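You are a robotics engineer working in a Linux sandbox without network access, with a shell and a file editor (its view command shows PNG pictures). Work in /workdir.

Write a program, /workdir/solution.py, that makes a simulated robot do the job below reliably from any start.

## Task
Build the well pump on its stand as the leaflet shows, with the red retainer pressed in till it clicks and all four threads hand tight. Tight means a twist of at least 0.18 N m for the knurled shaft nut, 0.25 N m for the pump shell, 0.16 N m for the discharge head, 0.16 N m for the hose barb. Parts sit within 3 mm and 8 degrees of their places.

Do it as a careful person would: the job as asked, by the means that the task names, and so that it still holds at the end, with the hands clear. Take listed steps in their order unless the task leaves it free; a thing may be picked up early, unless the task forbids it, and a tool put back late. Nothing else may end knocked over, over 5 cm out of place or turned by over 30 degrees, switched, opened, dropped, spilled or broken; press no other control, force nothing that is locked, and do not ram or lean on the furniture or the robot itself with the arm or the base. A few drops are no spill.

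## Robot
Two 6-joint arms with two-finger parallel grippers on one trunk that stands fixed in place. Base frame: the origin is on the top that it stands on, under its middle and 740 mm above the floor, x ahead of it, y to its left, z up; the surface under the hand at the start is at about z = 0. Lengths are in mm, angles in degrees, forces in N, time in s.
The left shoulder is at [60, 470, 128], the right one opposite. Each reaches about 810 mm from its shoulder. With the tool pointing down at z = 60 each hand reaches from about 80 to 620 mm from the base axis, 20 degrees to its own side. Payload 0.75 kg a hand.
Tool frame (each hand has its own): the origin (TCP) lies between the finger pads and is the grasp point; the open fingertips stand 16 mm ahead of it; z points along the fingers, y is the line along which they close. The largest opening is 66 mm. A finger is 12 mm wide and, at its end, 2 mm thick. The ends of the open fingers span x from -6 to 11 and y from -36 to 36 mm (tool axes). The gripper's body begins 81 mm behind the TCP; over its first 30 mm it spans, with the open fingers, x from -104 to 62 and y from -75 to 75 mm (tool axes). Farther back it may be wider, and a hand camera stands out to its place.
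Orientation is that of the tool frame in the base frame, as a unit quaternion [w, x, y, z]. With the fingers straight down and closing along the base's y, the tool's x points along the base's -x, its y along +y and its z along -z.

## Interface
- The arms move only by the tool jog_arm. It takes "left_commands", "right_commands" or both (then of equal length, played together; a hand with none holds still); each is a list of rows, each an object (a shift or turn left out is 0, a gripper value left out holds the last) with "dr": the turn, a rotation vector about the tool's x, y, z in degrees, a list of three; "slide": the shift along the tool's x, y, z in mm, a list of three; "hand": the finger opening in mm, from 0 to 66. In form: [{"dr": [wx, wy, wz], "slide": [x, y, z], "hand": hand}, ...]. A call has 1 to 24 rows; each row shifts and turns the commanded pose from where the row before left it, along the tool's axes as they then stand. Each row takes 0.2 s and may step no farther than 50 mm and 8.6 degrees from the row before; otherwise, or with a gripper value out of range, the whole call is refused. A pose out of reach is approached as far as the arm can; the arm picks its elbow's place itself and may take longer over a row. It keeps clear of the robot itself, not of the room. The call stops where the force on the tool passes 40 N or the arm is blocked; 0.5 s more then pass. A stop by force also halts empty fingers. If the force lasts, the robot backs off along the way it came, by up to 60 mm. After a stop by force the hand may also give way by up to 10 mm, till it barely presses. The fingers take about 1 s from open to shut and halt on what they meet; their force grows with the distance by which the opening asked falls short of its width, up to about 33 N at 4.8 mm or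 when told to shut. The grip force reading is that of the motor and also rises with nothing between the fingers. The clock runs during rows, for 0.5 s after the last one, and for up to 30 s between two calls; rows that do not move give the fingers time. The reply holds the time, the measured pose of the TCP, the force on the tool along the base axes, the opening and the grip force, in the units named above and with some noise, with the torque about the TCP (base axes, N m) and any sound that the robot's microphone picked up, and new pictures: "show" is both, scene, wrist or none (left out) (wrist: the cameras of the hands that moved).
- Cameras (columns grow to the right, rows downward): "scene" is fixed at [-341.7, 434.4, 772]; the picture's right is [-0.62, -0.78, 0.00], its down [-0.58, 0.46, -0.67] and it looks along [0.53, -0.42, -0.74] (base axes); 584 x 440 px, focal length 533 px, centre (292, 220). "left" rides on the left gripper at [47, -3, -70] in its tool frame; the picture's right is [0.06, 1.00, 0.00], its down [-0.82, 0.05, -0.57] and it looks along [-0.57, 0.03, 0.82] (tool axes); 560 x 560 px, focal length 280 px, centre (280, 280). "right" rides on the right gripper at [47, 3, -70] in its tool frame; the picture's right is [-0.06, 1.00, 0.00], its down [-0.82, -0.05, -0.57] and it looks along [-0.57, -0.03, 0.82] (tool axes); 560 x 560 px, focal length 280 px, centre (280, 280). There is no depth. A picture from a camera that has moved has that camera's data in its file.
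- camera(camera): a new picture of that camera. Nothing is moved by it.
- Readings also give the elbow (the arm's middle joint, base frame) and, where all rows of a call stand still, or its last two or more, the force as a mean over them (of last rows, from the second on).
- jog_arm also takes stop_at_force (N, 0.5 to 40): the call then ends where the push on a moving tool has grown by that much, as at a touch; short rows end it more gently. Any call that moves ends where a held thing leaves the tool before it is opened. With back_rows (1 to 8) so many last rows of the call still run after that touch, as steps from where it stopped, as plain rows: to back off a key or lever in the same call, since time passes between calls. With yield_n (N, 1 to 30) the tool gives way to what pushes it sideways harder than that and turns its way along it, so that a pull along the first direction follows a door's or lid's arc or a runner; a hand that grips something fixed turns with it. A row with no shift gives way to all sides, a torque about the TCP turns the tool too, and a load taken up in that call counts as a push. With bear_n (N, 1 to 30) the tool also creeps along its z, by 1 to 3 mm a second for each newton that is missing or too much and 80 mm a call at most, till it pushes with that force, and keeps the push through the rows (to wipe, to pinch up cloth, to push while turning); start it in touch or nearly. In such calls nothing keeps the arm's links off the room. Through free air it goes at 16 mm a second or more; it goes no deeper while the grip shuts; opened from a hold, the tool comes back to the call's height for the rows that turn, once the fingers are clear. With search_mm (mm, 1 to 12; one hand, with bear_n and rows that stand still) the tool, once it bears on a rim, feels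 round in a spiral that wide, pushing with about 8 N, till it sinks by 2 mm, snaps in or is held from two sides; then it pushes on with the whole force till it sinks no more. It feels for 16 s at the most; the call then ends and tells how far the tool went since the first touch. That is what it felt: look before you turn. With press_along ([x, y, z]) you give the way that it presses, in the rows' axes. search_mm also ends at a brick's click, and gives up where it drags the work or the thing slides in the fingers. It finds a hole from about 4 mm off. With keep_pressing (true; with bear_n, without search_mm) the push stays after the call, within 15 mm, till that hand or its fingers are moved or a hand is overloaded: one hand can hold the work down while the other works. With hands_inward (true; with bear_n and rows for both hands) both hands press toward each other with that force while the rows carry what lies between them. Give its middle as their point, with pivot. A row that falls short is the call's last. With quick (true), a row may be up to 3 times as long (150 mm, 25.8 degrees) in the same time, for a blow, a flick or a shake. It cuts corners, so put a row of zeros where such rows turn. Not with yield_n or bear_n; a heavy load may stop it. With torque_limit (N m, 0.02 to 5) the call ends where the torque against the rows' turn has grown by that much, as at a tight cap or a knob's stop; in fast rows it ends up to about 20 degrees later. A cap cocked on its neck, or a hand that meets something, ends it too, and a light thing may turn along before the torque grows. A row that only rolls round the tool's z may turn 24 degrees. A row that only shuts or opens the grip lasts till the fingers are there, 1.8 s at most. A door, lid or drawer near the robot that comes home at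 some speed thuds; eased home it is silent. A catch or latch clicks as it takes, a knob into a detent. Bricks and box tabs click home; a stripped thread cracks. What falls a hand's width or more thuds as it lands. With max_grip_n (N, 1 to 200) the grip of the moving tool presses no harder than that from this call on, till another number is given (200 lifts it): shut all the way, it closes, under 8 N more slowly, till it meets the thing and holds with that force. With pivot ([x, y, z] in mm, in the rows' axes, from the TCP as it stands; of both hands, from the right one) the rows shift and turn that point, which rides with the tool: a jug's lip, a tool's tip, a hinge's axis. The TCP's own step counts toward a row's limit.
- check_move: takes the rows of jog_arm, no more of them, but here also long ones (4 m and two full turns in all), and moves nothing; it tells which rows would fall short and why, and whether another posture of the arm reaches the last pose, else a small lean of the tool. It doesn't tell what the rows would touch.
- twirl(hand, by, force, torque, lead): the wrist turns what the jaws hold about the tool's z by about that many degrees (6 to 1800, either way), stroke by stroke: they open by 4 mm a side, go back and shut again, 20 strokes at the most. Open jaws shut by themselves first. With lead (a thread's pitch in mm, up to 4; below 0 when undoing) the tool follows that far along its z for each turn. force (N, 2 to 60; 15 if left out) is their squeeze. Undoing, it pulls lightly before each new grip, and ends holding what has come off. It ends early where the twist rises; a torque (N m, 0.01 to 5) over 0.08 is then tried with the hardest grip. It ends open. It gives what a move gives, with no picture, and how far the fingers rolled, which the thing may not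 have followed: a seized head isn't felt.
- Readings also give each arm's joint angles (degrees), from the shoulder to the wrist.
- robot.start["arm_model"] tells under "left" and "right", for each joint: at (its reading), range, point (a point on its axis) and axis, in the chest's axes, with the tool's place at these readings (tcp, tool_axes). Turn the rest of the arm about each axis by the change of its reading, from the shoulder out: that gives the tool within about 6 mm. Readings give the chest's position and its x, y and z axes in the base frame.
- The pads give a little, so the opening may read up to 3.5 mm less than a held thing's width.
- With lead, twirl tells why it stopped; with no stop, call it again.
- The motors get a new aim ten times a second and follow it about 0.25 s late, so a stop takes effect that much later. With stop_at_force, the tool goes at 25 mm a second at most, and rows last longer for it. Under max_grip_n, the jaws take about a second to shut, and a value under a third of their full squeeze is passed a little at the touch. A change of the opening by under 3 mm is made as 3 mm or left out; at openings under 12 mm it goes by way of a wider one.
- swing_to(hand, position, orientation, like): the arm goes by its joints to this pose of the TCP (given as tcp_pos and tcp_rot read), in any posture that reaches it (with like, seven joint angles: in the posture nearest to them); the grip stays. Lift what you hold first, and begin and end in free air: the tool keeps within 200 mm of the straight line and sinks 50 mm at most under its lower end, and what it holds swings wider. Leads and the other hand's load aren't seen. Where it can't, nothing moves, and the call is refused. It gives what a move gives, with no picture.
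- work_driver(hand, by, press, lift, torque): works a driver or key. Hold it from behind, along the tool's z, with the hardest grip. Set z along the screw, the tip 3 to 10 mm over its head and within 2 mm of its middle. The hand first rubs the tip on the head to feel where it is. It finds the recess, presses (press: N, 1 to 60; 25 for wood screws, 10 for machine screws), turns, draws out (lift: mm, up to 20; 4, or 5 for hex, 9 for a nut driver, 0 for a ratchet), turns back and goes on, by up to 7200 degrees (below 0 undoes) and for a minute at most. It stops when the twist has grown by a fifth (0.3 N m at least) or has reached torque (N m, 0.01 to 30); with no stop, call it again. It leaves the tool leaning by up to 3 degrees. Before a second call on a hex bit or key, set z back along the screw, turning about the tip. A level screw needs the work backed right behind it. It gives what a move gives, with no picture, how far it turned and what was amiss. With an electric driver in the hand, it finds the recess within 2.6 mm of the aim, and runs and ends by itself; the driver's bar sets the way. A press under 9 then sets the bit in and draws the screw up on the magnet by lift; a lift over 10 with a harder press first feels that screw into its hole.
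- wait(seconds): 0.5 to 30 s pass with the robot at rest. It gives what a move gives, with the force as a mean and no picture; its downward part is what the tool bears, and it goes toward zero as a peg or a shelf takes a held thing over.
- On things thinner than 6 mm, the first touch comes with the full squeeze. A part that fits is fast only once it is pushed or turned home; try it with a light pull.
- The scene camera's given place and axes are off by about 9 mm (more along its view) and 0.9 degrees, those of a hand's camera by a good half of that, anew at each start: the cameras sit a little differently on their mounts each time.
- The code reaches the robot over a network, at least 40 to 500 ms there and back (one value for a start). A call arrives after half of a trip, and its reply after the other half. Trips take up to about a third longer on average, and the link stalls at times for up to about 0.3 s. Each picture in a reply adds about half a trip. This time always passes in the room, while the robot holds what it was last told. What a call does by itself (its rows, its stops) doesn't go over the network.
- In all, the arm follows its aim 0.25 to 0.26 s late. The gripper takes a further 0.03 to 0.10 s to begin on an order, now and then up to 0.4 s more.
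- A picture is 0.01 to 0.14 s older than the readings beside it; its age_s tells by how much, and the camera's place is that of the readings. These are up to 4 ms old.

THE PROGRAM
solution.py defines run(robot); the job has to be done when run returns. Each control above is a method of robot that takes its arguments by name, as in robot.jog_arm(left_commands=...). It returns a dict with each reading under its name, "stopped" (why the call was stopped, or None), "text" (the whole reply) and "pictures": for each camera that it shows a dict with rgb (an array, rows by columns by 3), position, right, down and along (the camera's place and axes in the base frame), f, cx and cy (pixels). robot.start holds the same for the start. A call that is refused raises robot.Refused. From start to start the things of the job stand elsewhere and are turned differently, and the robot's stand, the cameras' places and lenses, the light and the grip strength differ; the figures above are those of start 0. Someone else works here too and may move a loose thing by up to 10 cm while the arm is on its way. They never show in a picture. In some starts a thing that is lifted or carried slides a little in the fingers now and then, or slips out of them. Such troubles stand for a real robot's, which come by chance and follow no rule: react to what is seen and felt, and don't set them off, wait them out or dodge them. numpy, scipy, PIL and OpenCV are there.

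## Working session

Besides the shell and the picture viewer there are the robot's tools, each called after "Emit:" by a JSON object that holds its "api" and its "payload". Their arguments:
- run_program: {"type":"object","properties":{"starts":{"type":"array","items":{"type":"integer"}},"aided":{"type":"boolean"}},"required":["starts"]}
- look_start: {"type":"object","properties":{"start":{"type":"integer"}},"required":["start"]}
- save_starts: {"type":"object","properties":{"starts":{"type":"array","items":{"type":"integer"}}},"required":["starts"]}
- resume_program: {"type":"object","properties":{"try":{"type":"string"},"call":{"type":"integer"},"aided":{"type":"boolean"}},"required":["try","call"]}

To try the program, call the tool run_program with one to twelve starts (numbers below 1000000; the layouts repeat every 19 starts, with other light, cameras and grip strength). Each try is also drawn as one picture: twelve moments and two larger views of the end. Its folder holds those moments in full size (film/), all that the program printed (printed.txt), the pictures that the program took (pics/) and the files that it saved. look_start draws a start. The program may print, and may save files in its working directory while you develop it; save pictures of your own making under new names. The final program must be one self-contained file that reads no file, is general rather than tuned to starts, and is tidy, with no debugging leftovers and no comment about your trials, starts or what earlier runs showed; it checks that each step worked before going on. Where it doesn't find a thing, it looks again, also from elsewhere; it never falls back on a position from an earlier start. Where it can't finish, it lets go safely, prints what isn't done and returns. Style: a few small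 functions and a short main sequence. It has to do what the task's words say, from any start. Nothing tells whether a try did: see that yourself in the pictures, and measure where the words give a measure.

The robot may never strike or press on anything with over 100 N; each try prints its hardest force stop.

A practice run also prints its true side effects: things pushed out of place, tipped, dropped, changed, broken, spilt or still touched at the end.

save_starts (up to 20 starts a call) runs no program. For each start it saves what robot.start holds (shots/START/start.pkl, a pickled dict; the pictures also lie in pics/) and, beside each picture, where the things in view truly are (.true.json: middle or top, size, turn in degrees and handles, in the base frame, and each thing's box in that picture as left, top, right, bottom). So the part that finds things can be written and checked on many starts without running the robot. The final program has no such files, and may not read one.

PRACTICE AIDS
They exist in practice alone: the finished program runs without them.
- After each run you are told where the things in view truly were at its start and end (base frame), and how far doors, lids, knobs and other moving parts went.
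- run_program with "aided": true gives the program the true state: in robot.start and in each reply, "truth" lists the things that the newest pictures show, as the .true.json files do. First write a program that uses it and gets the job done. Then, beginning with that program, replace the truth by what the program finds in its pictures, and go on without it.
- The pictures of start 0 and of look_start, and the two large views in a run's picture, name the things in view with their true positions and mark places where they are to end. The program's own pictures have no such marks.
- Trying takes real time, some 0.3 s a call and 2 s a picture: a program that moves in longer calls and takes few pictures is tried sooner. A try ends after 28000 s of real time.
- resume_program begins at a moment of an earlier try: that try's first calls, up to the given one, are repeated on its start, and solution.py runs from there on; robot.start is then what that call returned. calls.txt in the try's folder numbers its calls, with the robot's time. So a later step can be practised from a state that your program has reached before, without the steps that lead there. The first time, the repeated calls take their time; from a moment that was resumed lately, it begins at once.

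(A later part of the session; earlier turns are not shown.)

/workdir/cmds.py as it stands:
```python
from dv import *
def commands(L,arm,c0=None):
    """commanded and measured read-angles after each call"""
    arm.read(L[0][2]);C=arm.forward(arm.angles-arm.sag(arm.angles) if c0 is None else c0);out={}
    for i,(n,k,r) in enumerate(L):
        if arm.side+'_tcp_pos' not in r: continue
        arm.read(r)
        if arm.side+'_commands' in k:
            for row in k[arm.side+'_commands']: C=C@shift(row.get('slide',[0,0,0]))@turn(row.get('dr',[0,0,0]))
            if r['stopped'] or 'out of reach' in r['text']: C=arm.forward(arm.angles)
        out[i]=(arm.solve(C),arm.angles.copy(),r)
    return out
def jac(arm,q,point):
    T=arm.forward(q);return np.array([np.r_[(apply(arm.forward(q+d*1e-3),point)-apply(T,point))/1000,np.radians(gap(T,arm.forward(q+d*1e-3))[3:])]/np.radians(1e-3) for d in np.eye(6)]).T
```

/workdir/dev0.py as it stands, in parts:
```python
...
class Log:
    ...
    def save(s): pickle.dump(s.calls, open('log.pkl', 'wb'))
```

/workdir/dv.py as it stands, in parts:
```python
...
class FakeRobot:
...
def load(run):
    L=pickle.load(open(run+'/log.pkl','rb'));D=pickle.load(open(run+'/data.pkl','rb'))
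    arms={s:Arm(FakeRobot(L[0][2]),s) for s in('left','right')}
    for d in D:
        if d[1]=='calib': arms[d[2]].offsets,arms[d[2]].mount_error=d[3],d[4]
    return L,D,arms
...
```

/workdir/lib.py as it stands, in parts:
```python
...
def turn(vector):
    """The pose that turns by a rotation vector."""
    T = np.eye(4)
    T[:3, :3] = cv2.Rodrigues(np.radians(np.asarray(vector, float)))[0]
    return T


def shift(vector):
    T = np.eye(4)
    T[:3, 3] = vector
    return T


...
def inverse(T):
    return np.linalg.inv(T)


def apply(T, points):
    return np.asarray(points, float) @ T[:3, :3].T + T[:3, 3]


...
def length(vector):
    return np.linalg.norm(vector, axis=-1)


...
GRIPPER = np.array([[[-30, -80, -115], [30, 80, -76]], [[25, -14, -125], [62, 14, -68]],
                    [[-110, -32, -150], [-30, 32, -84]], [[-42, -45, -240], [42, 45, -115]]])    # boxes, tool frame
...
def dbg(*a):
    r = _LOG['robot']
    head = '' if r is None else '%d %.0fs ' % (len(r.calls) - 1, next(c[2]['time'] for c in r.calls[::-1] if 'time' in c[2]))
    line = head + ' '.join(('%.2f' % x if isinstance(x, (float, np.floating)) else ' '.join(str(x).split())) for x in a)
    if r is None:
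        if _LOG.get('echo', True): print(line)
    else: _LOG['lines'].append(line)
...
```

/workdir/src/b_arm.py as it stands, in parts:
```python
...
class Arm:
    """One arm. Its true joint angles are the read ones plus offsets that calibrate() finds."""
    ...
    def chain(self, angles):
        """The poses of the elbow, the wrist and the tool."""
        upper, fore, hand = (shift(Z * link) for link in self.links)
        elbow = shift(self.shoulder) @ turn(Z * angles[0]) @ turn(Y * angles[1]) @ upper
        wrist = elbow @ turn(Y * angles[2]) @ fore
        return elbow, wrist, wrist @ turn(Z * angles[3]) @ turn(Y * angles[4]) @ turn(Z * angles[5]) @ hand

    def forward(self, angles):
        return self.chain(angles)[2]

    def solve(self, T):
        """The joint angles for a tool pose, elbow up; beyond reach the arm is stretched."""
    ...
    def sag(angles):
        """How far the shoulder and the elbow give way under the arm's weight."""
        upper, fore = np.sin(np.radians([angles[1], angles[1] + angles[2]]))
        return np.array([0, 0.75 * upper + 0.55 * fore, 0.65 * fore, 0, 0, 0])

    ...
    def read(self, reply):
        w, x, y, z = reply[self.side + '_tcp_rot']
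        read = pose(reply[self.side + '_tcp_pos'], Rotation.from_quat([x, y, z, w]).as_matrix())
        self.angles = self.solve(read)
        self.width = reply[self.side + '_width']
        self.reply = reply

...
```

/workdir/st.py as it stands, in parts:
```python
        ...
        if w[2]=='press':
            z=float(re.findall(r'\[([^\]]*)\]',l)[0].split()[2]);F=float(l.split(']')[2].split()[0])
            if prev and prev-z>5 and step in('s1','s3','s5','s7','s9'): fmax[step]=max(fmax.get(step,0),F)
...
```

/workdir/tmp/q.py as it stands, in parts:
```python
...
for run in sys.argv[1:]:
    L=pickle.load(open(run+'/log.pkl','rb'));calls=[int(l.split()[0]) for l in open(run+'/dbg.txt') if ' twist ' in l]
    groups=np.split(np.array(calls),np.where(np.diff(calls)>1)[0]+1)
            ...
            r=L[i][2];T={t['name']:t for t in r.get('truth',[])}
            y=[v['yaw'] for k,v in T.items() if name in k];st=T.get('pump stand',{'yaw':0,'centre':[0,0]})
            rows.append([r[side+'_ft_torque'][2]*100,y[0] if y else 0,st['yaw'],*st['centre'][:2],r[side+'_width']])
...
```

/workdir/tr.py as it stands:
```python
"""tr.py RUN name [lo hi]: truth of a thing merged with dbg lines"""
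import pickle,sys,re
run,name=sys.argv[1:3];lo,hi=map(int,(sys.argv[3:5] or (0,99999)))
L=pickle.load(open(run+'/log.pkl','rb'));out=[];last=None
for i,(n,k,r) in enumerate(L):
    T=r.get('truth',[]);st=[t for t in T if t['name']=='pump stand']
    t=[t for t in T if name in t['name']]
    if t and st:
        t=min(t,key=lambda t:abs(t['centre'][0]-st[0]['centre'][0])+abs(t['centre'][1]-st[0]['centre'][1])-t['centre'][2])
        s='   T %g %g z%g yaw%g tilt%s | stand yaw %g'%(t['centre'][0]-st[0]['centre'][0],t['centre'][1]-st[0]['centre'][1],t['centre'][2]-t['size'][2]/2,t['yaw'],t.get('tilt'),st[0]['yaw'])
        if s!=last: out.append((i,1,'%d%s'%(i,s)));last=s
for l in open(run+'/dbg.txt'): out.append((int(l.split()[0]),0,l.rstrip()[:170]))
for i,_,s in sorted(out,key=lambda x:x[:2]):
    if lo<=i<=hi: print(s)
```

```bash
cd /workdir && ls -l --time-style=full-iso runs/038_start*/log.pkl | awk '{print $7,$9}'; python tr.py runs/038_start24 impeller 262 282 | cut -c1-140; python tr.py runs/038_start25 impeller 360 374 | cut -c1-140;  python tr.py runs/038_start19 impeller 322 334 | cut -c1-140
```

```text
18:34:01.454620199 runs/038_start19/log.pkl
18:37:58.694610064 runs/038_start22/log.pkl
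18:57:57.210558862 runs/038_start24/log.pkl
18:46:02.754589384 runs/038_start25/log.pkl
262 530s press [ 1.76 -0.1 164.23] [-0.18 -0. -0.15] -0.16 [-0.28, -0.26, 1.03]
262 530s trim [ 0.4 1.72 -0.01] [0.18 0. 0.15]
262   T 0 -1 z164 yaw111 tilt1 | stand yaw -69
263 531s trim [-0.45 -0.79 1.29] [-0.61 0.19 0.17]
263   T 1 1 z163 yaw111 tilt1 | stand yaw -69
264 532s trim [0.55 0.61 0.81] [-0.12 -0.4 0. ]
264   T 0 0 z163 yaw111 tilt1 | stand yaw -69
265 533s trim [-1.94 0.15 0.96] [-0.29 0.35 0.05]
265   T 2 0 z163 yaw111 tilt1 | stand yaw -69
266   T 1 0 z163 yaw111 tilt1 | stand yaw -69
267 536s press [ 1.71 1.25 156.14] [-0.25 -0.09 -0.1 ] 0.91 [-0.32, 2.72, 6.33]
267   T 1 -2 z156 yaw112 tilt1 | stand yaw -69
268 538s press [ 1.91 0.49 152.87] [-0.54 -0.32 -0.21] 3.42 [-0.81, 7.74, 11.8]
268   T 0 -1 z153 yaw115 tilt7 | stand yaw -69
269 540s press [ 1.92 0.62 152.52] [-0.85 -0.02 0.05] 7.22 [-1.51, 7.01, 14.22]
269   T 0 -1 z152 yaw115 tilt7 | stand yaw -69
270 541s press [ 1.92 0.7 152.31] [-0.9 -0.25 0.11] 11.07 [-1.11, 9.96, 20.32]
271 543s press [ 2.02 0.62 151.92] [-0.89 -0.45 -0.5 ] 14.84 [-2.35, 9.77, 26.09]
271   T 0 -1 z152 yaw114 tilt8 | stand yaw -69
272 545s press [ 2.2 0.96 150.84] [-0.97 -0.38 -0.51] 18.31 [-0.92, 6.29, 24.84]
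272   T 0 -1 z151 yaw113 tilt8 | stand yaw -69
273 547s press [ 2.54 0.74 150.22] [-1.01 -0.81 -0.57] 21.97 [-0.71, 7.08, 30.29]
273   T 0 -1 z150 yaw112 tilt8 | stand yaw -69
274 549s press [ 2.41 0.88 149.03] [-1.03 -0.61 -0.45] 25.38 [-1.06, 6.43, 32.77]
274   T 0 -1 z149 yaw111 tilt7 | stand yaw -69
275 551s press [ 2.13 0.79 148.01] [-0.8 -0.52 -0.46] 28.87 [-0.7, 4.98, 34.26]
275   T 0 -1 z148 yaw111 tilt7 | stand yaw -69
276 552s CUT left ['stopped in row 5 (left hand): the force on the tool passed its limit at 45 N (the readings are from after the stop); the
276 552s press [ 2.17 0.52 146.81] [-0.8 -0.29 -0.28] 30.47 None
276 552s CAUGHT 146.81 120
276   T 0 -1 z147 yaw111 tilt5 | stand yaw -69
278 555s back 1.80 [0.04, -1.82, -13.17]
278   T 0 1 z149 yaw111 tilt4 | stand yaw -69
279 556s TROUBLE the impeller does not go on
281 559s back 17.07 [-0.15, 0.0, -2.1]
281   T 1 -1 z166 yaw111 tilt0 | stand yaw -69
282 561s set down [214. 416. -0.5] 0.00
282   T 1 1 z208 yaw112 tilt0 | stand yaw -69
360 738s press [ 1. 1.79 165.79] [-0.21 0.28 0.27] 0.96 [0.36, -0.59, 1.34]
360   T -1 -2 z166 yaw-21 tilt0 | stand yaw -83
361 740s press [ 0.57 0.73 164.91] [-0.02 0.12 0.17] 1.35 [-0.21, -1.49, -0.23]
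361 740s trim [0.46 0.81 0. ] [ 0.02 -0.12 -0.17]
361   T -1 -1 z165 yaw-21 tilt0 | stand yaw -83
362 741s trim [ 0.36 -0.35 0.57] [-0.27 -0.12 -0.17]
362   T -1 0 z165 yaw-21 tilt0 | stand yaw -83
363 743s press [ 0.44 2.36 155.87] [-0.26 0.14 0.11] 0.23 [-0.1, -0.79, 1.25]
363   T -1 -2 z156 yaw-21 tilt0 | stand yaw -83
364 745s press [ -0.88 1.71 149.64] [-0.49 0.02 0.2 ] 1.41 [-0.55, 2.69, 6.91]
364   T 0 -1 z150 yaw-21 tilt4 | stand yaw -83
365 747s press [ -1.4 2.59 148.9 ] [-1. -0.37 0.28] 4.93 [-0.12, 5.13, 10.69]
365   T 1 0 z150 yaw-21 tilt6 | stand yaw -83
366 748s press [ -1.46 2.75 148.67] [-1.08 -0.39 -0.06] 8.66 [0.08, 4.64, 14.87]
366   T 1 0 z149 yaw-21 tilt6 | stand yaw -83
367 750s press [ -1.35 2.84 148.34] [-1.27 -0.27 -0.12] 12.33 [0.71, 4.4, 18.05]
368 752s press [ -1.32 2.69 148.06] [-1.17 -0.33 -0.09] 16.03 [0.34, 3.25, 20.21]
368   T 1 0 z149 yaw-22 tilt6 | stand yaw -83
369 754s press [ -1.26 2.63 145.8 ] [-0.89 -0.17 0.23] 18.89 [0.49, 3.2, 23.92]
369   T 1 0 z148 yaw-23 tilt7 | stand yaw -83
370 756s press [ -1.42 2.59 144.21] [-0.76 -0.28 0.01] 22.04 [-0.67, 5.83, 32.16]
370   T 0 0 z148 yaw-23 tilt6 | stand yaw -83
371 758s CUT left ['stopped in row 6 (left hand): the force on the tool passed its limit at 44 N (the readings are from after the stop); the
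371 758s press [ -1.57 2.65 143.8 ] [-1. -0.37 0.27] 25.70 [-1.04, 9.1, 39.51]
371 758s CAUGHT 143.80 140
371   T 0 0 z147 yaw-23 tilt6 | stand yaw -83
372   T 0 0 z147 yaw-23 tilt5 | stand yaw -83
373 761s back 1.73 [2.2, -0.84, -13.44]
373   T 0 1 z149 yaw-22 tilt4 | stand yaw -82
374 762s TROUBLE the impeller does not go on
322 636s press [ -0.06 1.27 149.11] [-0.29 -0.33 -0.06] 2.65 [-0.58, 2.88, 7.81]
322   T 0 -1 z149 yaw-24 tilt3 | stand yaw -82
323 638s press [ -0.17 1.11 148.09] [-0.57 -0.17 -0.21] 5.83 [-1.57, 4.17, 11.78]
323   T 0 -1 z148 yaw-24 tilt3 | stand yaw -82
324 640s press [ -0.37 0.95 146.93] [-0.79 -0.41 -0.07] 8.96 [-0.91, 5.15, 14.65]
324   T 0 -1 z147 yaw-24 tilt3 | stand yaw -82
325 641s press [ -0.07 0.93 146.32] [-0.86 -0.18 0.11] 12.31 [-1.45, 5.98, 17.45]
325   T 0 -1 z146 yaw-24 tilt3 | stand yaw -82
326 643s press [ -0.04 0.96 145.91] [-0.94 -0.17 -0.07] 15.73 [-1.58, 5.06, 21.79]
327 644s press [ -0.22 0.96 145.04] [-0.83 -0.33 0.16] 18.97 [-2.41, 8.16, 28.16]
327   T 0 0 z146 yaw-24 tilt3 | stand yaw -82
328 646s press [ -0.22 0.9 144.52] [-0.95 -0.12 0.08] 22.35 [-2.66, 6.58, 31.32]
328   T 0 0 z145 yaw-24 tilt3 | stand yaw -82
329 648s press [ -0.28 0.87 144.05] [-0.82 -0.75 -0.32] 25.76 [-1.99, 4.51, 31.34]
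329   T 0 0 z144 yaw-24 tilt2 | stand yaw -82
330 649s press [ -0.22 0.69 139.63] [-0.65 -0.32 0.06] 27.59 [-0.99, 1.24, 33.37]
330   T 0 0 z140 yaw-24 tilt1 | stand yaw -82
331 651s CUT left ['stopped in row 4 (left hand): the force on the tool passed its limit at 41 N (the readings are from after the stop); the
331 651s press [ -0.22 0.69 139.63] [-0.65 -0.32 0.06] 29.84 [-1.56, 0.95, 38.04]
334 655s released impeller [-0.02 -0.72 -0.44 0.21 0.5 -0. ] 0.68
334 655s stand [-0.18 -0.24 0.05] 0.54
334 655s ===== s10 diffuser
334 655s fetch 6.72
334 655s pick left diffuser [243.4 351.11 6.34] 13.09 pitch 20.00
```

```bash
cd /workdir && cat > ep.py <<'E'
"""ep.py RUN name lo hi: compact episode: one line per call"""
import pickle,sys,re,numpy as np
run,name=sys.argv[1:3];lo,hi=map(int,sys.argv[3:5])
L=pickle.load(open(run+'/log.pkl','rb'));lines={}
for l in open(run+'/dbg.txt'):
    w=l.split(None,2);i=int(w[0])
    if lo<=i<=hi:
        t=re.sub(r'-?\d+\.\d*',lambda m:'%.1f'%float(m[0]) if abs(float(m[0]))>1 or ' press' in l or ' trim' in l else m[0],w[2].strip()).replace('[ ','[').replace(' ]',']')
        if t.startswith('press'):
            p=re.findall(r'\[([^\]]*)\]',t);t='press [%s] F%s Fz%s'%(p[0],t.split(']')[2].split()[0],p[2].split(',')[-1] if len(p)>2 else '')
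        if t.startswith('trim'): t=t.split(']')[0]+']'
        lines.setdefault(i,[]).append(t[:80])
last=None
for i in range(lo,hi+1):
    T=L[i][2].get('truth',[]);st=[t for t in T if t['name']=='pump stand'];t=[t for t in T if name in t['name']];s=''
    if t and st:
        t=min(t,key=lambda t:abs(t['centre'][0]-st[0]['centre'][0])+abs(t['centre'][1]-st[0]['centre'][1])-t['centre'][2])
        s='T(%g %g z%g t%s)'%(t['centre'][0]-st[0]['centre'][0],t['centre'][1]-st[0]['centre'][1],t['centre'][2]-t['size'][2]/2,t.get('tilt'))+(' st t%s'%st[0]['tilt'] if st[0].get('tilt') else '')
    if i in lines or s!=last: print(i,s if s!=last else '','; '.join(lines.get(i,[])))
    last=s
E
python ep.py runs/038_start22 diffuser 283 296; python ep.py runs/038_start22 barb 679 716 ; python ep.py runs/038_start25 diffuser 241 258
```

```text
283 T(1 4 z156 t1) press [-2.6 -2.4 155.4] F-2.8 Fz 1.2
284 T(1 4 z144 t1) press [-2.6 -2.5 143.0] F-1.6 Fz 1.2
285 T(1 3 z132 t1) press [-2.2 -2.2 130.9] F-1.4 Fz 0.9; trim [-1.1 -2.9 0.0]
286 T(1 -1 z132 t1) trim [-1.0 2.2 -0.0]
287 T(-1 0 z131 t1) trim [0.2 0.1 0.7]
288 T(0 2 z123 t2) press [-1.0 -1.7 121.9] F0.3 Fz 6.9
289 T(0 1 z122 t7) press [-0.4 -0.9 120.8] F3.9 Fz 12.4
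290 T(0 1 z122 t8) press [-0.4 -0.6 120.4] F7.8 Fz 13.3; CAUGHT 120.4 117
291 T(0 1 z122 t9) 
292 T(-1 3 z122 t7) back 0.95 [-0.39, -2.0, -3.0]
293  TROUBLE the diffuser does not go on
295 T(-1 3 z123 t7) back 0.73 [-0.3, -2.7, -4.2]
296 T(-1 3 z122 t7) 
679  load [-1.9 -0.95 0.2 -0.06 -0.38 -0.] 0.55 48.3; stand [-0.12 -0.39 0.25] 0.67; fitting 2.1 300 226 [71.3 33.2 44.1 0.04 102.8 -3.3]
680  press [0.6 1.3 248.4] F-1.7 Fz 0.7; trim [-0.3 -1.4 -0.0]
681  trim [0.5 1.0 -0.3]
682  trim [-0.1 -0.2 -0.3]
683  press [-0.4 2.9 236.5] F-2.2 Fz 0.4
684  press [1.2 0.8 227.8] F0.2 Fz -0.9
685  press [1.2 1.0 227.9] F5.4 Fz 6.1
686  press [1.1 1.0 227.8] F8.9 Fz 14.1; CAUGHT 227.8 226
688  back 4.8 [-1.4, -5.4, -5.4]
689  back 7.0 [-0.86, -1.3, -4.8]
690  load [0.38 0.66 0.01 -0.29 1.3 -0.01] 0.59 48.2; stand [-0.21 0.16 0.06] 0.71
691  press [0.6 0.7 228.0] F-1.8 Fz -0.8
692  press [0.7 0.9 228.1] F5.3 Fz 6.4
693  press [0.6 1.0 228.0] F8.9 Fz 14.9; CAUGHT 228.0 226
695  back 2.1 [-0.99, -5.2, -6.6]
696  back 4.0 [-0.08, 0.06, -4.4]
697  back 2.9 [-2.0, -4.4, -5.6]
698  load [0.28 0.46 0.36 -0.57 -0.28 0.01] 0.60 48.1; stand [-0.04 -0.27 -0.04] 0.68
699  press [-0.9 1.2 227.6] F-0.1 Fz 2.1
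700  press [-0.8 1.4 227.6] F5.0 Fz 6.3
701  press [-0.8 1.6 227.5] F8.9 Fz 12.8; CAUGHT 227.5 226
703  back 2.7 [-1.6, -5.0, -6.5]
704  back 5.3 [-0.31, -0.78, -4.4]
705  load [-0.22 -0.24 -0.3 0.02 -0.41 0.01] 0.61 48.1; stand [0.15 0.3 -0.03] 0.68
706  press [0.8 0.6 230.4] F2.2 Fz 1.2
707  press [1.6 0.6 228.0] F6.5 Fz 7.4
708  press [1.7 0.8 227.9] F8.9 Fz 16.4; CAUGHT 227.9 226
710  back 5.3 [-1.4, -5.1, -6.2]
711  back 4.5 [-2.0, -5.1, -5.4]
712  load [0.01 -0.46 0.47 -0.02 0.02 -0.] 0.59 48.1; stand [0.24 -0.09 0.11] 0.70
713  press [0.2 0.9 232.0] F2.4 Fz 3.9
714  press [0.3 -0.2 227.4] F5.3 Fz 6.1
715  press [0.3 -0.0 227.3] F8.9 Fz 13.2
241 T(1 0 z106 t1) trim [-0.6 -0.8 1.8]
242 T(1 0 z107 t1) trim [-1.2 -0.6 1.6]
243 T(1 1 z106 t1) trim [-0.5 -2.1 2.0]
244 T(0 1 z107 t1) 
245 T(0 -2 z103 t0) press [1.3 1.6 103.1] F2.8 Fz 9.6
246 T(0 -3 z103 t0) press [1.3 1.7 102.9] F7.0 Fz 13.2
247 T(0 -3 z103 t1) press [1.4 2.0 102.6] F8.9 Fz 14.8; CAUGHT 102.6 97
248 T(1 -3 z103 t2) 
249 T(-1 -2 z111 t2) back 8.0 [-0.11, -0.71, -2.1]
250  load [0.47 -0.27 -0.33 0.11 2.7 -0.02] 0.48 47.9; stand [0.62 -0.93 -0.66] 0.46; trim [1.3 -0.1 0.0]
251 T(1 -3 z112 t2) trim [0.3 1.3 -1.4]
252 T(1 -2 z113 t2) trim [-0.2 -0.1 -1.7]
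253 T(2 -3 z108 t1) press [0.7 2.2 108.2] F2.2 Fz 1.2
254 T(2 -3 z108 t0) press [0.7 2.3 107.7] F6.1 Fz 12.6
255 T(1 -2 z102 t6) press [0.2 0.2 101.5] F6.2 Fz 11.1
256  press [0.7 0.4 101.5] F9.0 Fz 16.4; CAUGHT 101.5 97
258 T(1 -2 z109 t7) back 6.9 [0.08, 0.39, -1.9]
```

```bash
cd /workdir && cat > tmp/q.py <<'E'
import sys;sys.path.insert(0,'/workdir')
from cmds import *
np.set_printoptions(precision=2,suppress=True,linewidth=200)
P=[];S=[]
for run in sorted(glob.glob('runs/03[78]_start*')):
    L=pickle.load(open(run+'/log.pkl','rb'))
    contact={int(l.split()[0]) for l in open(run+'/dbg.txt') if l.split()[2] in('twist','stroke','back')}
    for side in('right','left'):
        arm=Arm(FakeRobot(L[0][2]),side);C=commands(L,arm);idx=sorted(C);last={}
        for a,b in zip(idx,idx[1:]):
            k=L[b][1].get(side+'_commands')
            if not k: continue
            if L[b][2]['stopped'] or 'out of reach' in L[b][2]['text']: last={};continue
            c,q,r=C[b];moved=q-C[a][1];dc=c-C[a][0]
            F=r.get(side+'_mean force') or r[side+'_contact_force']
            if b in contact or F[2]>4 or r[side+'_grip_force']>3 and abs(F[2])>5: continue
            T=arm.forward(C[a][0]);path=[C[a][0]]
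            for row in k: T=T@shift(row.get('slide',[0,0,0]))@turn(row.get('dr',[0,0,0]));path.append(arm.solve(T))
            d=np.diff(path,axis=0);d=d[abs(d).max(1)>1e-6]
            if not len(d): continue
            e=q-c-arm.sag(q)
            for j in (0,1,2):
                s=np.sign(d[-1,j])
                if abs(moved[j])>0.5 and (np.sign(d[-3:,j])==s).all() and abs(d[-3:,j].sum())>0.7:
                    if j in last and abs(last[j][2]-q)[1:3].max()<12:
                        s0,e0,q0=last[j]
                        if s0!=s: P.append([j,side=='left',abs(arm.sag(q)[max(j,1)]),-(e[j]-e0)/(s-s0),abs(d[-1,j]),int(run[7:8])*100+int(run[14:])])
                        else: S.append([j,e[j]-e0])
                    last[j]=(s,e[j],q)
P=np.array(P);S=np.array(S);np.save('tmp/P.npy',P)
for j in(0,1,2):
    p=P[P[:,0]==j];print('joint',j,'same-direction noise',S[S[:,0]==j,1].std()/2**.5)
    for lo,hi in((0,.3),(.3,.5),(.5,.6),(.6,.7),(.7,.8),(.8,.9),(.9,1.3)):
        m=(p[:,2]>=lo)&(p[:,2]<hi)
        if m.sum()>4: print('  load',lo,hi,m.sum(),np.percentile(p[m,3],[25,50,75]))
    print('  by run',{int(u):round(np.median(p[(p[:,5]==u)&(p[:,2]>0.5),3]),2) for u in np.unique(p[:,5])})
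E
OMP_NUM_THREADS=1 python tmp/q.py 2>&1 | sed 's/np.float64//g'
```

```text
joint 0 same-direction noise 0.17972155886923538
  load 0.3 0.5 46 [-0.23  0.03  0.29]
  load 0.5 0.6 215 [0.12 0.23 0.33]
  load 0.6 0.7 36 [0.15 0.23 0.26]
  load 0.7 0.8 9 [0.14 0.19 0.38]
  load 0.8 0.9 17 [0.16 0.21 0.33]
  load 0.9 1.3 28 [0.16 0.22 0.28]
  by run {701: (0.23), 702: (0.24), 704: (0.14), 711: (0.26), 714: (0.29), 819: (0.18), 822: (0.27), 824: (0.15), 825: (0.22)}
joint 1 same-direction noise 0.23223425565073894
  load 0 0.3 16 [0.08 0.15 0.25]
  load 0.3 0.5 98 [0.29 0.4  0.51]
  load 0.5 0.6 216 [0.37 0.45 0.56]
  load 0.6 0.7 83 [0.43 0.53 0.6 ]
  load 0.7 0.8 27 [0.53 0.59 0.67]
  load 0.8 0.9 53 [0.56 0.65 0.73]
  load 0.9 1.3 112 [0.51 0.64 0.77]
  by run {701: (0.53), 702: (0.54), 704: (0.54), 711: (0.52), 714: (0.52), 819: (0.51), 822: (0.56), 824: (0.54), 825: (0.53)}
joint 2 same-direction noise 0.2646313207778883
  load 0.3 0.5 45 [0.27 0.39 0.49]
  load 0.5 0.6 144 [0.35 0.46 0.54]
  load 0.6 0.7 676 [0.3  0.45 0.59]
  by run {701: (0.4), 702: (0.47), 704: (0.48), 711: (0.38), 714: (0.44), 819: (0.45), 822: (0.49), 824: (0.44), 825: (0.43)}
```

```bash
cd /workdir && python ep.py runs/038_start24 nut 436 476;  python ep.py runs/038_start24 shell 566 622 | grep -v " trim \[[-0-9. ]*\]$"
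```

```text
436 T(1 -1 z193 t1) press [-0.3 -1.6 192.4] F-0.9 Fz 1.7; trim [-1.2 1.1 -0.0]
437 T(-1 1 z193 t1) trim [0.6 -0.9 -0.3]
438 T(1 0 z195 t2) trim [-0.7 0.6 -2.2]
439 T(1 1 z195 t2) trim [-0.8 -0.3 -2.3]
441 T(2 -3 z188 t2) press [-2.2 -3.0 188.3] F1.4 Fz 1.4
442 T(2 -4 z186 t3) press [-2.8 -3.5 186.3] F5.3 Fz 5.7
443  press [-2.9 -3.3 186.3] F9.0 Fz 16.0; CAUGHT 186.3 179
444 T(2 -6 z190 t3) 
445 T(2 -3 z197 t2) back 6.7 [-1.4, 6.0, -3.0]
446  load [-0.2 -0.39 0.22 -0.07 -1.1 -0.03] 0.61 25.1; stand [-0.19 -0. -0.05] 0.47
447 T(1 -3 z196 t1) press [-3.2 -2.4 195.8] F1.0 Fz -3.4
448 T(1 -2 z194 t0) press [-2.2 -1.6 194.1] F1.0 Fz 1.3; trim [-0.3 2.7 -0.0]
449 T(0 0 z194 t0) trim [-0.0 1.0 0.0]
450 T(0 3 z195 t1) trim [-0.1 -2.7 -0.6]
451 T(0 -1 z195 t0) trim [0.1 2.0 -0.8]
452 T(0 3 z195 t1) 
453 T(1 -2 z186 t0) press [-2.4 -2.2 185.7] F0.1 Fz 3.0
454 T(1 -3 z186 t2) press [-3.0 -2.5 185.9] F5.2 Fz 8.1
455 T(1 -3 z186 t1) press [-3.0 -2.4 185.9] F9.0 Fz 17.4; CAUGHT 185.9 179
456 T(2 -4 z187 t1) 
457 T(1 -3 z191 t0) back 3.7 [-0.92, 6.2, -3.0]
458 T(1 -3 z197 t0) back 5.5 [-0.14, 1.1, -2.8]
459  load [0.07 0.45 -0.04 -0.42 -0.11 0.] 0.59 25.1; stand [0.17 0.16 -0.02] 0.48
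460 T(3 0 z192 t1) press [0.2 -2.3 192.2] F-1.0 Fz 1.6; trim [-2.1 1.0 -0.0]
461 T(2 0 z193 t1) trim [-0.6 0.9 -0.0]
462 T(1 1 z193 t2) trim [0.3 0.1 -0.1]
463 T(4 -2 z186 t1) press [-1.1 -3.4 185.8] F1.4 Fz 2.9
464 T(4 -3 z186 t1) press [-1.7 -3.8 185.8] F6.4 Fz 9.4
465 T(4 -3 z186 t2) press [-1.8 -3.7 185.9] F9.1 Fz 16.9; CAUGHT 185.9 179
466 T(5 -4 z186 t2) 
467 T(3 -2 z192 t1) back 5.5 [-1.2, 5.8, -2.6]
468 T(3 -3 z199 t1) back 7.0 [1.3, -3.6, -0.38]
469  load [-0.42 -0.12 0.04 -0.06 0.46 0.] 0.58 25.1; stand [0.01 -0.14 0.07] 0.48
470 T(1 -2 z192 t1) press [-1.4 -3.1 191.5] F-1.4 Fz 1.1; trim [-1.9 2.8 0.5]
471 T(-1 1 z192 t1) trim [-0.3 -0.2 0.2]
472 T(-1 -1 z186 t1) press [-1.5 -1.4 185.4] F1.5 Fz 1.4
473 T(0 0 z182 t1) press [-0.5 -1.3 181.9] F4.5 Fz 1.4
474 T(0 0 z179 t0) press [-0.3 -1.4 179.0] F7.4 Fz 13.5
475  press [-0.3 -1.4 179.1] F9.1 Fz 13.2
566 T(3 2 z173 t0) press [3.3 -0.7 173.6] F-1.5 Fz -0.3
571 T(0 2 z161 t1) 
572 T(4 1 z157 t0) press [4.4 -0.3 157.8] F3.3 Fz 1.9
573 T(3 0 z157 t0) press [4.6 0.3 157.7] F8.9 Fz 5.9; CAUGHT 157.7 50
574 T(6 -1 z160 t1) 
575 T(5 -2 z170 t0) back 9.7 [-0.79, -4.6, -7.1]
576  load [0.73 -0.34 -0.16 0.02 0.31 -0.] 0.68 54.6
581 T(1 2 z165 t1) 
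582 T(3 0 z157 t0) press [2.0 -1.9 157.2] F0.2 Fz -1.0
583 T(2 -1 z147 t1) press [2.0 -2.0 148.1] F0.1 Fz -1.0
584 T(2 0 z139 t0) press [1.8 -2.1 139.5] F0.3 Fz -1.2
585 T(2 0 z136 t0) press [3.0 0.1 137.1] F4.4 Fz 2.9
586 T(3 0 z136 t1) press [4.5 1.3 136.4] F8.6 Fz 9.2; CAUGHT 136.4 50
588 T(2 -1 z144 t1) back 8.3 [-1.3, -4.3, -6.9]
589  load [2.4 1.8 0.88 -0.75 0.94 0.14] 0.70 54.2
590 T(2 0 z137 t0) press [0.5 -0.3 135.5] F0.6 Fz -1.0
591 T(2 0 z136 t0) press [1.5 1.8 135.4] F6.1 Fz 4.0
592 T(2 1 z136 t1) press [3.3 3.1 135.0] F8.7 Fz 11.0; CAUGHT 135.0 50
593 T(2 -1 z137 t1) 
594 T(2 -1 z145 t1) back 8.1 [-1.4, -3.5, -6.5]
595  load [0.51 0.89 -1.8 -0.34 0.12 0.07] 0.74 54.2
596 T(2 0 z137 t0) press [2.7 -1.9 137.1] F0.7 Fz -1.6
597 T(2 0 z136 t0) press [3.7 0.4 136.9] F6.1 Fz 3.5
598 T(2 1 z136 t0) press [3.8 1.5 136.8] F8.9 Fz 9.5; CAUGHT 136.8 50
599 T(2 0 z139 t0) 
600 T(1 -1 z147 t0) back 8.6 [-1.2, -3.6, -7.1]
601  load [1.3 -0.31 -0.36 0.14 0.6 -0.04] 0.74 53.9
602 T(2 1 z139 t0) press [1.3 -1.9 138.8] F0.2 Fz -1.2
603 T(2 0 z137 t0) press [1.9 -0.5 137.0] F4.6 Fz 2.6
604 T(2 2 z136 t1) press [3.8 2.5 136.5] F8.7 Fz 9.9; CAUGHT 136.5 50
605 T(2 0 z137 t1) 
606 T(2 0 z144 t1) back 7.7 [-1.2, -3.5, -7.0]
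607  load [3.8 -0.12 0.34 0.1 1.9 -0.03] 0.69 53.9
608 T(2 -1 z136 t0) press [1.6 -0.5 135.3] F0.6 Fz -1.6
609 T(1 -1 z127 t0) press [1.8 -0.7 126.1] F0.4 Fz -1.7
610 T(1 -1 z118 t0) press [1.6 -0.7 116.7] F0.2 Fz -1.7
611 T(1 -1 z109 t0) press [0.7 -0.8 107.5] F0.1 Fz -2.1
612 T(1 -1 z100 t0) press [1.0 -1.1 99.5] F0.7 Fz -1.9
613 T(1 -1 z91 t0) press [1.0 -0.5 89.9] F0.3 Fz -2.5
614 T(1 -1 z83 t0) press [1.0 -0.3 82.6] F1.3 Fz -2.5
615 T(1 -1 z82 t1) press [1.2 1.1 80.5] F5.4 Fz 1.1
616 T(1 -1 z81 t1) press [1.1 1.5 80.2] F8.8 Fz 9.1; CAUGHT 80.2 50
617 T(1 -2 z82 t1) 
618 T(2 -2 z90 t1) back 8.1 [-1.3, -3.6, -5.8]
619  load [-0.65 -0.04 -1.2 -0.02 -0.6 0.01] 0.73 53.9
620 T(2 1 z84 t1) press [0.1 0.7 83.9] F1.6 Fz -1.7
621 T(2 1 z75 t1) press [-0.3 -0.1 75.8] F2.1 Fz -1.6
622 T(2 0 z66 t1) press [-0.7 -0.9 66.9] F2.2 Fz -2.6
```

```bash
cd /workdir && grep -h -E " (stroke|on thread|CUT|TROUBLE|=====) " runs/038_start24/dbg.txt | awk '$1>625' | sed 's/stopped in row/row/; s/(right hand)//; s/the readings are from after the stop//' | cut -c1-120 | grep -v CUT | head -60;  grep -h "CUT" runs/038_start24/dbg.txt | awk '$1>720' | head -2 | cut -c1-400; python ep.py runs/038_start25 shell 583 590; python ep.py runs/038_start19 shell 466 476
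```

```text
629 1200s on thread [ 0.08 -0.19 50.86] 0.36 0.70
637 1214s stroke [ -1.32 -1.35 184.07] 160.99 55.80 0.05
645 1231s stroke [ -0.87 1.35 179.39] 160.04 53.90 0.09
653 1247s stroke [ -1.05 -1.35 174.77] 159.57 53.90 0.07
660 1260s stroke [ -0.72 1.02 174.26] -32.52 54.60 0.02
668 1268s on thread [ 0.01 0.55 44.66] 0.38 0.68
693 1302s ===== s14 discharge head
714 1337s on thread [ -0.23 -0.2 196.23] 0.45 0.65
719 1348s stroke [ -1.33 -1.04 216.45] 161.32 53.90 0.09
727 1364s stroke [ -0.97 -2.75 214.04] 160.02 54.90 0.08
732 1377s stroke [ -0.97 0.36 212.1 ] 160.78 55.20 0.05
736 1387s stroke [ -4.08 0.94 210.37] -46.38 53.90 -0.19
744 1395s on thread [ -4.19 5.72 190.38] 0.57 0.61
744 1395s TROUBLE the discharge head has not run down its thread
759 1440s on thread [ -0.65 -0.65 190.1 ] 0.47 0.63
765 1449s stroke [ 1.22 1.09 211.81] -150.03 55.50 -0.15
773 1458s on thread [ -0.51 0.59 190.19] 0.57 0.63
798 1490s ===== s15 valve poppet
815 1524s ===== s16 retainer
853 1597s ===== s17 hose barb
868 1630s on thread [ -0.33 0.46 227.36] 0.48 0.57
872 1641s stroke [ -1.09 0.61 240.57] 159.39 50.80 0.10
877 1653s stroke [ -0.94 0.04 240.44] 161.00 50.80 0.05
881 1665s stroke [ -1.39 -1.85 237.24] 159.86 49.30 0.06
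887 1677s stroke [ -2.67 -1.34 238.16] -35.77 48.40 -0.36
895 1685s on thread [ -3.29 4.86 221.43] 0.53 0.56
895 1685s TROUBLE the hose barb has not run down its thread
911 1739s on thread [ -0.19 0.01 221.19] 0.37 0.59
916 1747s stroke [ 0.32 0.07 233.72] -154.18 48.40 -0.23
924 1756s on thread [ -0.62 0.93 221.34] 0.64 0.54
736 1387s CUT right ['stopped in row 7 (right hand): the torque grew by the amount asked; the commanded pose is now the measured one']
765 1449s CUT right ['stopped in row 2 (right hand): the torque grew by the amount asked; the commanded pose is now the measured one']
583 T(0 -317 z-44 t95) 
585  stand [0.76 -0.59 -0.04] 0.41; ===== s13 pump shell; fetch inf; pick right pump shell [207.2 -253.7 40.6] 94.7 pitch 60.0
586  look pump shell [-0.01 -0.09 0.43 0.12 -0.01 0.04] 0.76
587  CUT right ["right hand out of reach, approached as far as the arm can: row 5 (ro; TROUBLE the right arm was held up
466 T(27 -234 z8 t0) twist 15.8 0.34 25.5
469  stand [-1.3 1.8 -1.9] 0.55; ===== s13 pump shell; fetch 4.7; pick right pump shell [217.8 -271.5 9.1] 0.00 pitch 10.0
470  look pump shell [0.05 -0.32 -0.37 0.05 0.1 -0.] 0.75
471  look pump shell [0.1 0.14 -0.05 -0.02 -0.02 0.] 0.69; trim [0.4 0.7 0.6]
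472 T(27 -235 z8 t0) gripped 54.8 [0.54 0.32 0.97 0.01 0.02 0.01]
473 T(28 -236 z8 t0) CUT right ['stopped in row 4 (right hand): the held thing left the tool; the com; TROUBLE the pump shell slipped out of the fingers
```

```bash
cd /workdir && grep -E "^(587|60[1-7]) " runs/038_start25/dbg.txt | grep -E "CUT|pick" | cut -c1-260; python - <<'E'
import sys;sys.path.insert(0,'/workdir')
from cmds import *
np.set_printoptions(precision=1,suppress=True,linewidth=200)
L=pickle.load(open('runs/038_start25/log.pkl','rb'));arm=Arm(FakeRobot(L[0][2]),'right');C=commands(L,arm)
for i in (586,587,603,604,605):
    if i in C: c,q,r=C[i];print(i,q,arm.forward(q)[:3,3],arm.chain(q)[1][:3,3],r['right_joint angles'])
Q=np.array([C[i][1] for i in C])
E
python - <<'E'
import sys;sys.path.insert(0,'/workdir')
from cmds import *
np.set_printoptions(precision=0,suppress=True,linewidth=200)
for run in sorted(glob.glob('runs/03[78]_start*')):
    L=pickle.load(open(run+'/log.pkl','rb'))
    for side in('left','right'):
        arm=Arm(FakeRobot(L[0][2]),side);best=[]
        for n,k,r in L:
            if side+'_commands' in k and 'out of reach' not in r['text']: arm.read(r);best.append(np.r_[arm.angles,arm.forward(arm.angles)[:3,3]])
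        best=np.array(best);b=best[best[:,2].argmax()]
        if b[2]>135: print(run[5:],side,b)
E
```

```text
587 1172s CUT right ["right hand out of reach, approached as far as the arm can: row 5 (row 5: the arm would meet the robot's body; short by 6.0 mm and 0.0 degrees)"]
602 1215s pick right pump shell [ 207.14 -253.79 41. ] 94.82 pitch 60.00
586 [  6.3 -24.2 145.1  43.1  57.9 -99.1] [ 206.2 -337.4   92.8] [ 191.4 -455.4  253.2] [6.3, -35.4, 0.0, 156.2, 43.0, 57.9, -99.1]
587 [   5.1  -16.8  150.3   49.8   50.1 -111. ] [ 203.3 -339.6   54.6] [ 188.9 -458.4  214.4] [5.2, -28.0, 0.0, 161.4, 49.7, 50.1, -110.9]
603 [  6.7 -25.2 145.5  43.7  58.7 -98.7] [ 201.4 -334.7   94.7] [ 187.9 -455.   253.5] [6.8, -36.5, 0.0, 156.7, 43.7, 58.7, -98.7]
604 [   8.5  -15.   150.3   50.8   47.1 -110.6] [ 203.6 -334.    48.8] [ 190.6 -450.5  210.4] [8.6, -26.2, 0.0, 161.5, 50.8, 47.0, -110.5]
605 [   8.4  -14.9  150.3   51.1   47.1 -110.9] [ 203.5 -333.9   48.7] [ 190.5 -450.8  210. ] [8.5, -26.2, 0.0, 161.5, 50.9, 47.0, -110.6]
037_start1 left [ -0.  -3. 144. -46.  46. 121. 240. 366.  29.]
037_start14 right [  85.   -4.  135.   -1.   46.   -2.   82. -256.   38.]
037_start2 right [  47.  -27.  152.   21.   42.  -57.  133. -322.   42.]
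037_start4 right [ 106.   -6.  139.    1.   48.    0.    6. -295.   26.]
038_start19 left [  1.   1. 143. -51.  48. 126. 246. 356.  29.]
038_start19 right [ 118.   -0.  136.   -7.   59. -169.    4. -324.   26.]
038_start22 right [  86.  -11.  142.    2.   48.   -5.   68. -299.   32.]
038_start24 right [  44.  -23.  150.   19.   44.  -54.  140. -330.   37.]
038_start25 right [   8.  -15.  150.   51.   47. -111.  204. -334.   49.]
```

```bash
cd /workdir && python - <<'E'
import sys;sys.path.insert(0,'/workdir')
from cmds import *
np.set_printoptions(precision=0,suppress=True,linewidth=200)
def cl(arm,q):
    e,w,T=arm.chain(q);out=[]
    for pts in (np.linspace(arm.shoulder*(1,1,0),arm.shoulder,8),np.linspace(arm.shoulder,e[:3,3],12)):
        local=apply(inverse(T),pts)
        d=length(np.maximum(np.maximum(GRIPPER[:,0]-local[:,None],local[:,None]-GRIPPER[:,1]),0));out.append(d.min(0))
    return np.r_[out[0],out[1]]
for run in sorted(glob.glob('runs/03[78]_start*')):
    L=pickle.load(open(run+'/log.pkl','rb'))
    for side in('left','right'):
        arm=Arm(FakeRobot(L[0][2]),side);best=[]
        for n,k,r in L:
            if side+'_commands' in k:
                arm.read(r)
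                if "robot's body" in r['text']: print('HIT',run[5:],side,arm.angles,cl(arm,arm.angles))
                elif arm.angles[2]>125: best.append(np.r_[arm.angles,cl(arm,arm.angles)])
        if best:
            best=np.array(best);b=best[best[:,6:].min(1).argmin()]
            if b[6:].min()<135: print('ok ',run[5:],side,b[:6],b[6:])
E
```

```text
HIT 037_start1 left [ -0.  -3. 144. -46.  47. 121.] [ 96. 157. 160. 127.  98. 159. 155. 127.]
ok  037_start1 left [  6.  -9. 142. -40.  55. 117.] [ 95. 159. 161. 128.  95. 159. 158. 128.]
ok  037_start11 left [ -91.    7.  132.   14.   70. -167.] [127. 186.  89. 145. 128. 192.  80. 139.]
ok  037_start14 left [-116.    5.  134.   -8.   64.  164.] [132. 191.  80. 143. 134. 197.  76. 139.]
ok  037_start2 left [-84.   6. 133. -15.  72. 158.] [113. 179. 102. 141. 113. 184.  90. 133.]
ok  037_start2 right [ 47. -27. 152.  21.  42. -57.] [ 81.  76. 145.  72.  81.  76. 145.  72.]
ok  037_start4 left [-87.  12. 126. -14.  71. 161.] [154. 219. 126. 177. 153. 224. 112. 166.]
ok  037_start4 right [ 53. -11. 139.  -1.  55. -11.] [141. 111. 201. 134. 141. 111. 201. 134.]
ok  038_start19 left [ -88.    7.  128.    8.   65. -163.] [162. 223. 109. 172. 162. 226. 103. 165.]
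ok  038_start19 right [ 118.   -0.  136.   -7.   59. -169.] [146. 198.  71. 145. 148. 202.  71. 144.]
ok  038_start22 left [-124.    8.  132.   13.   69. -161.] [126. 188.  97. 147. 126. 195.  88. 141.]
ok  038_start22 right [ 86. -11. 142.   2.  48.  -5.] [139. 107. 199. 128. 139. 107. 199. 128.]
ok  038_start24 left [-85.   6. 129.  -8.  66. 162.] [151. 214. 105. 165. 151. 217.  99. 158.]
ok  038_start24 right [ 44. -23. 150.  19.  44. -54.] [ 86.  80. 151.  79.  86.  80. 151.  79.]
ok  038_start25 left [-84.   6. 133. -14.  68. 160.] [121. 187.  97. 143. 122. 194.  90. 138.]
HIT 038_start25 right [   5.  -17.  150.   50.   50. -111.] [ 72. 114. 141.  87.  72. 114. 138.  87.]
ok  038_start25 right [  -4.  -24.  147.   42.   62. -108.] [ 65. 113. 142.  88.  65. 113. 140.  88.]
```

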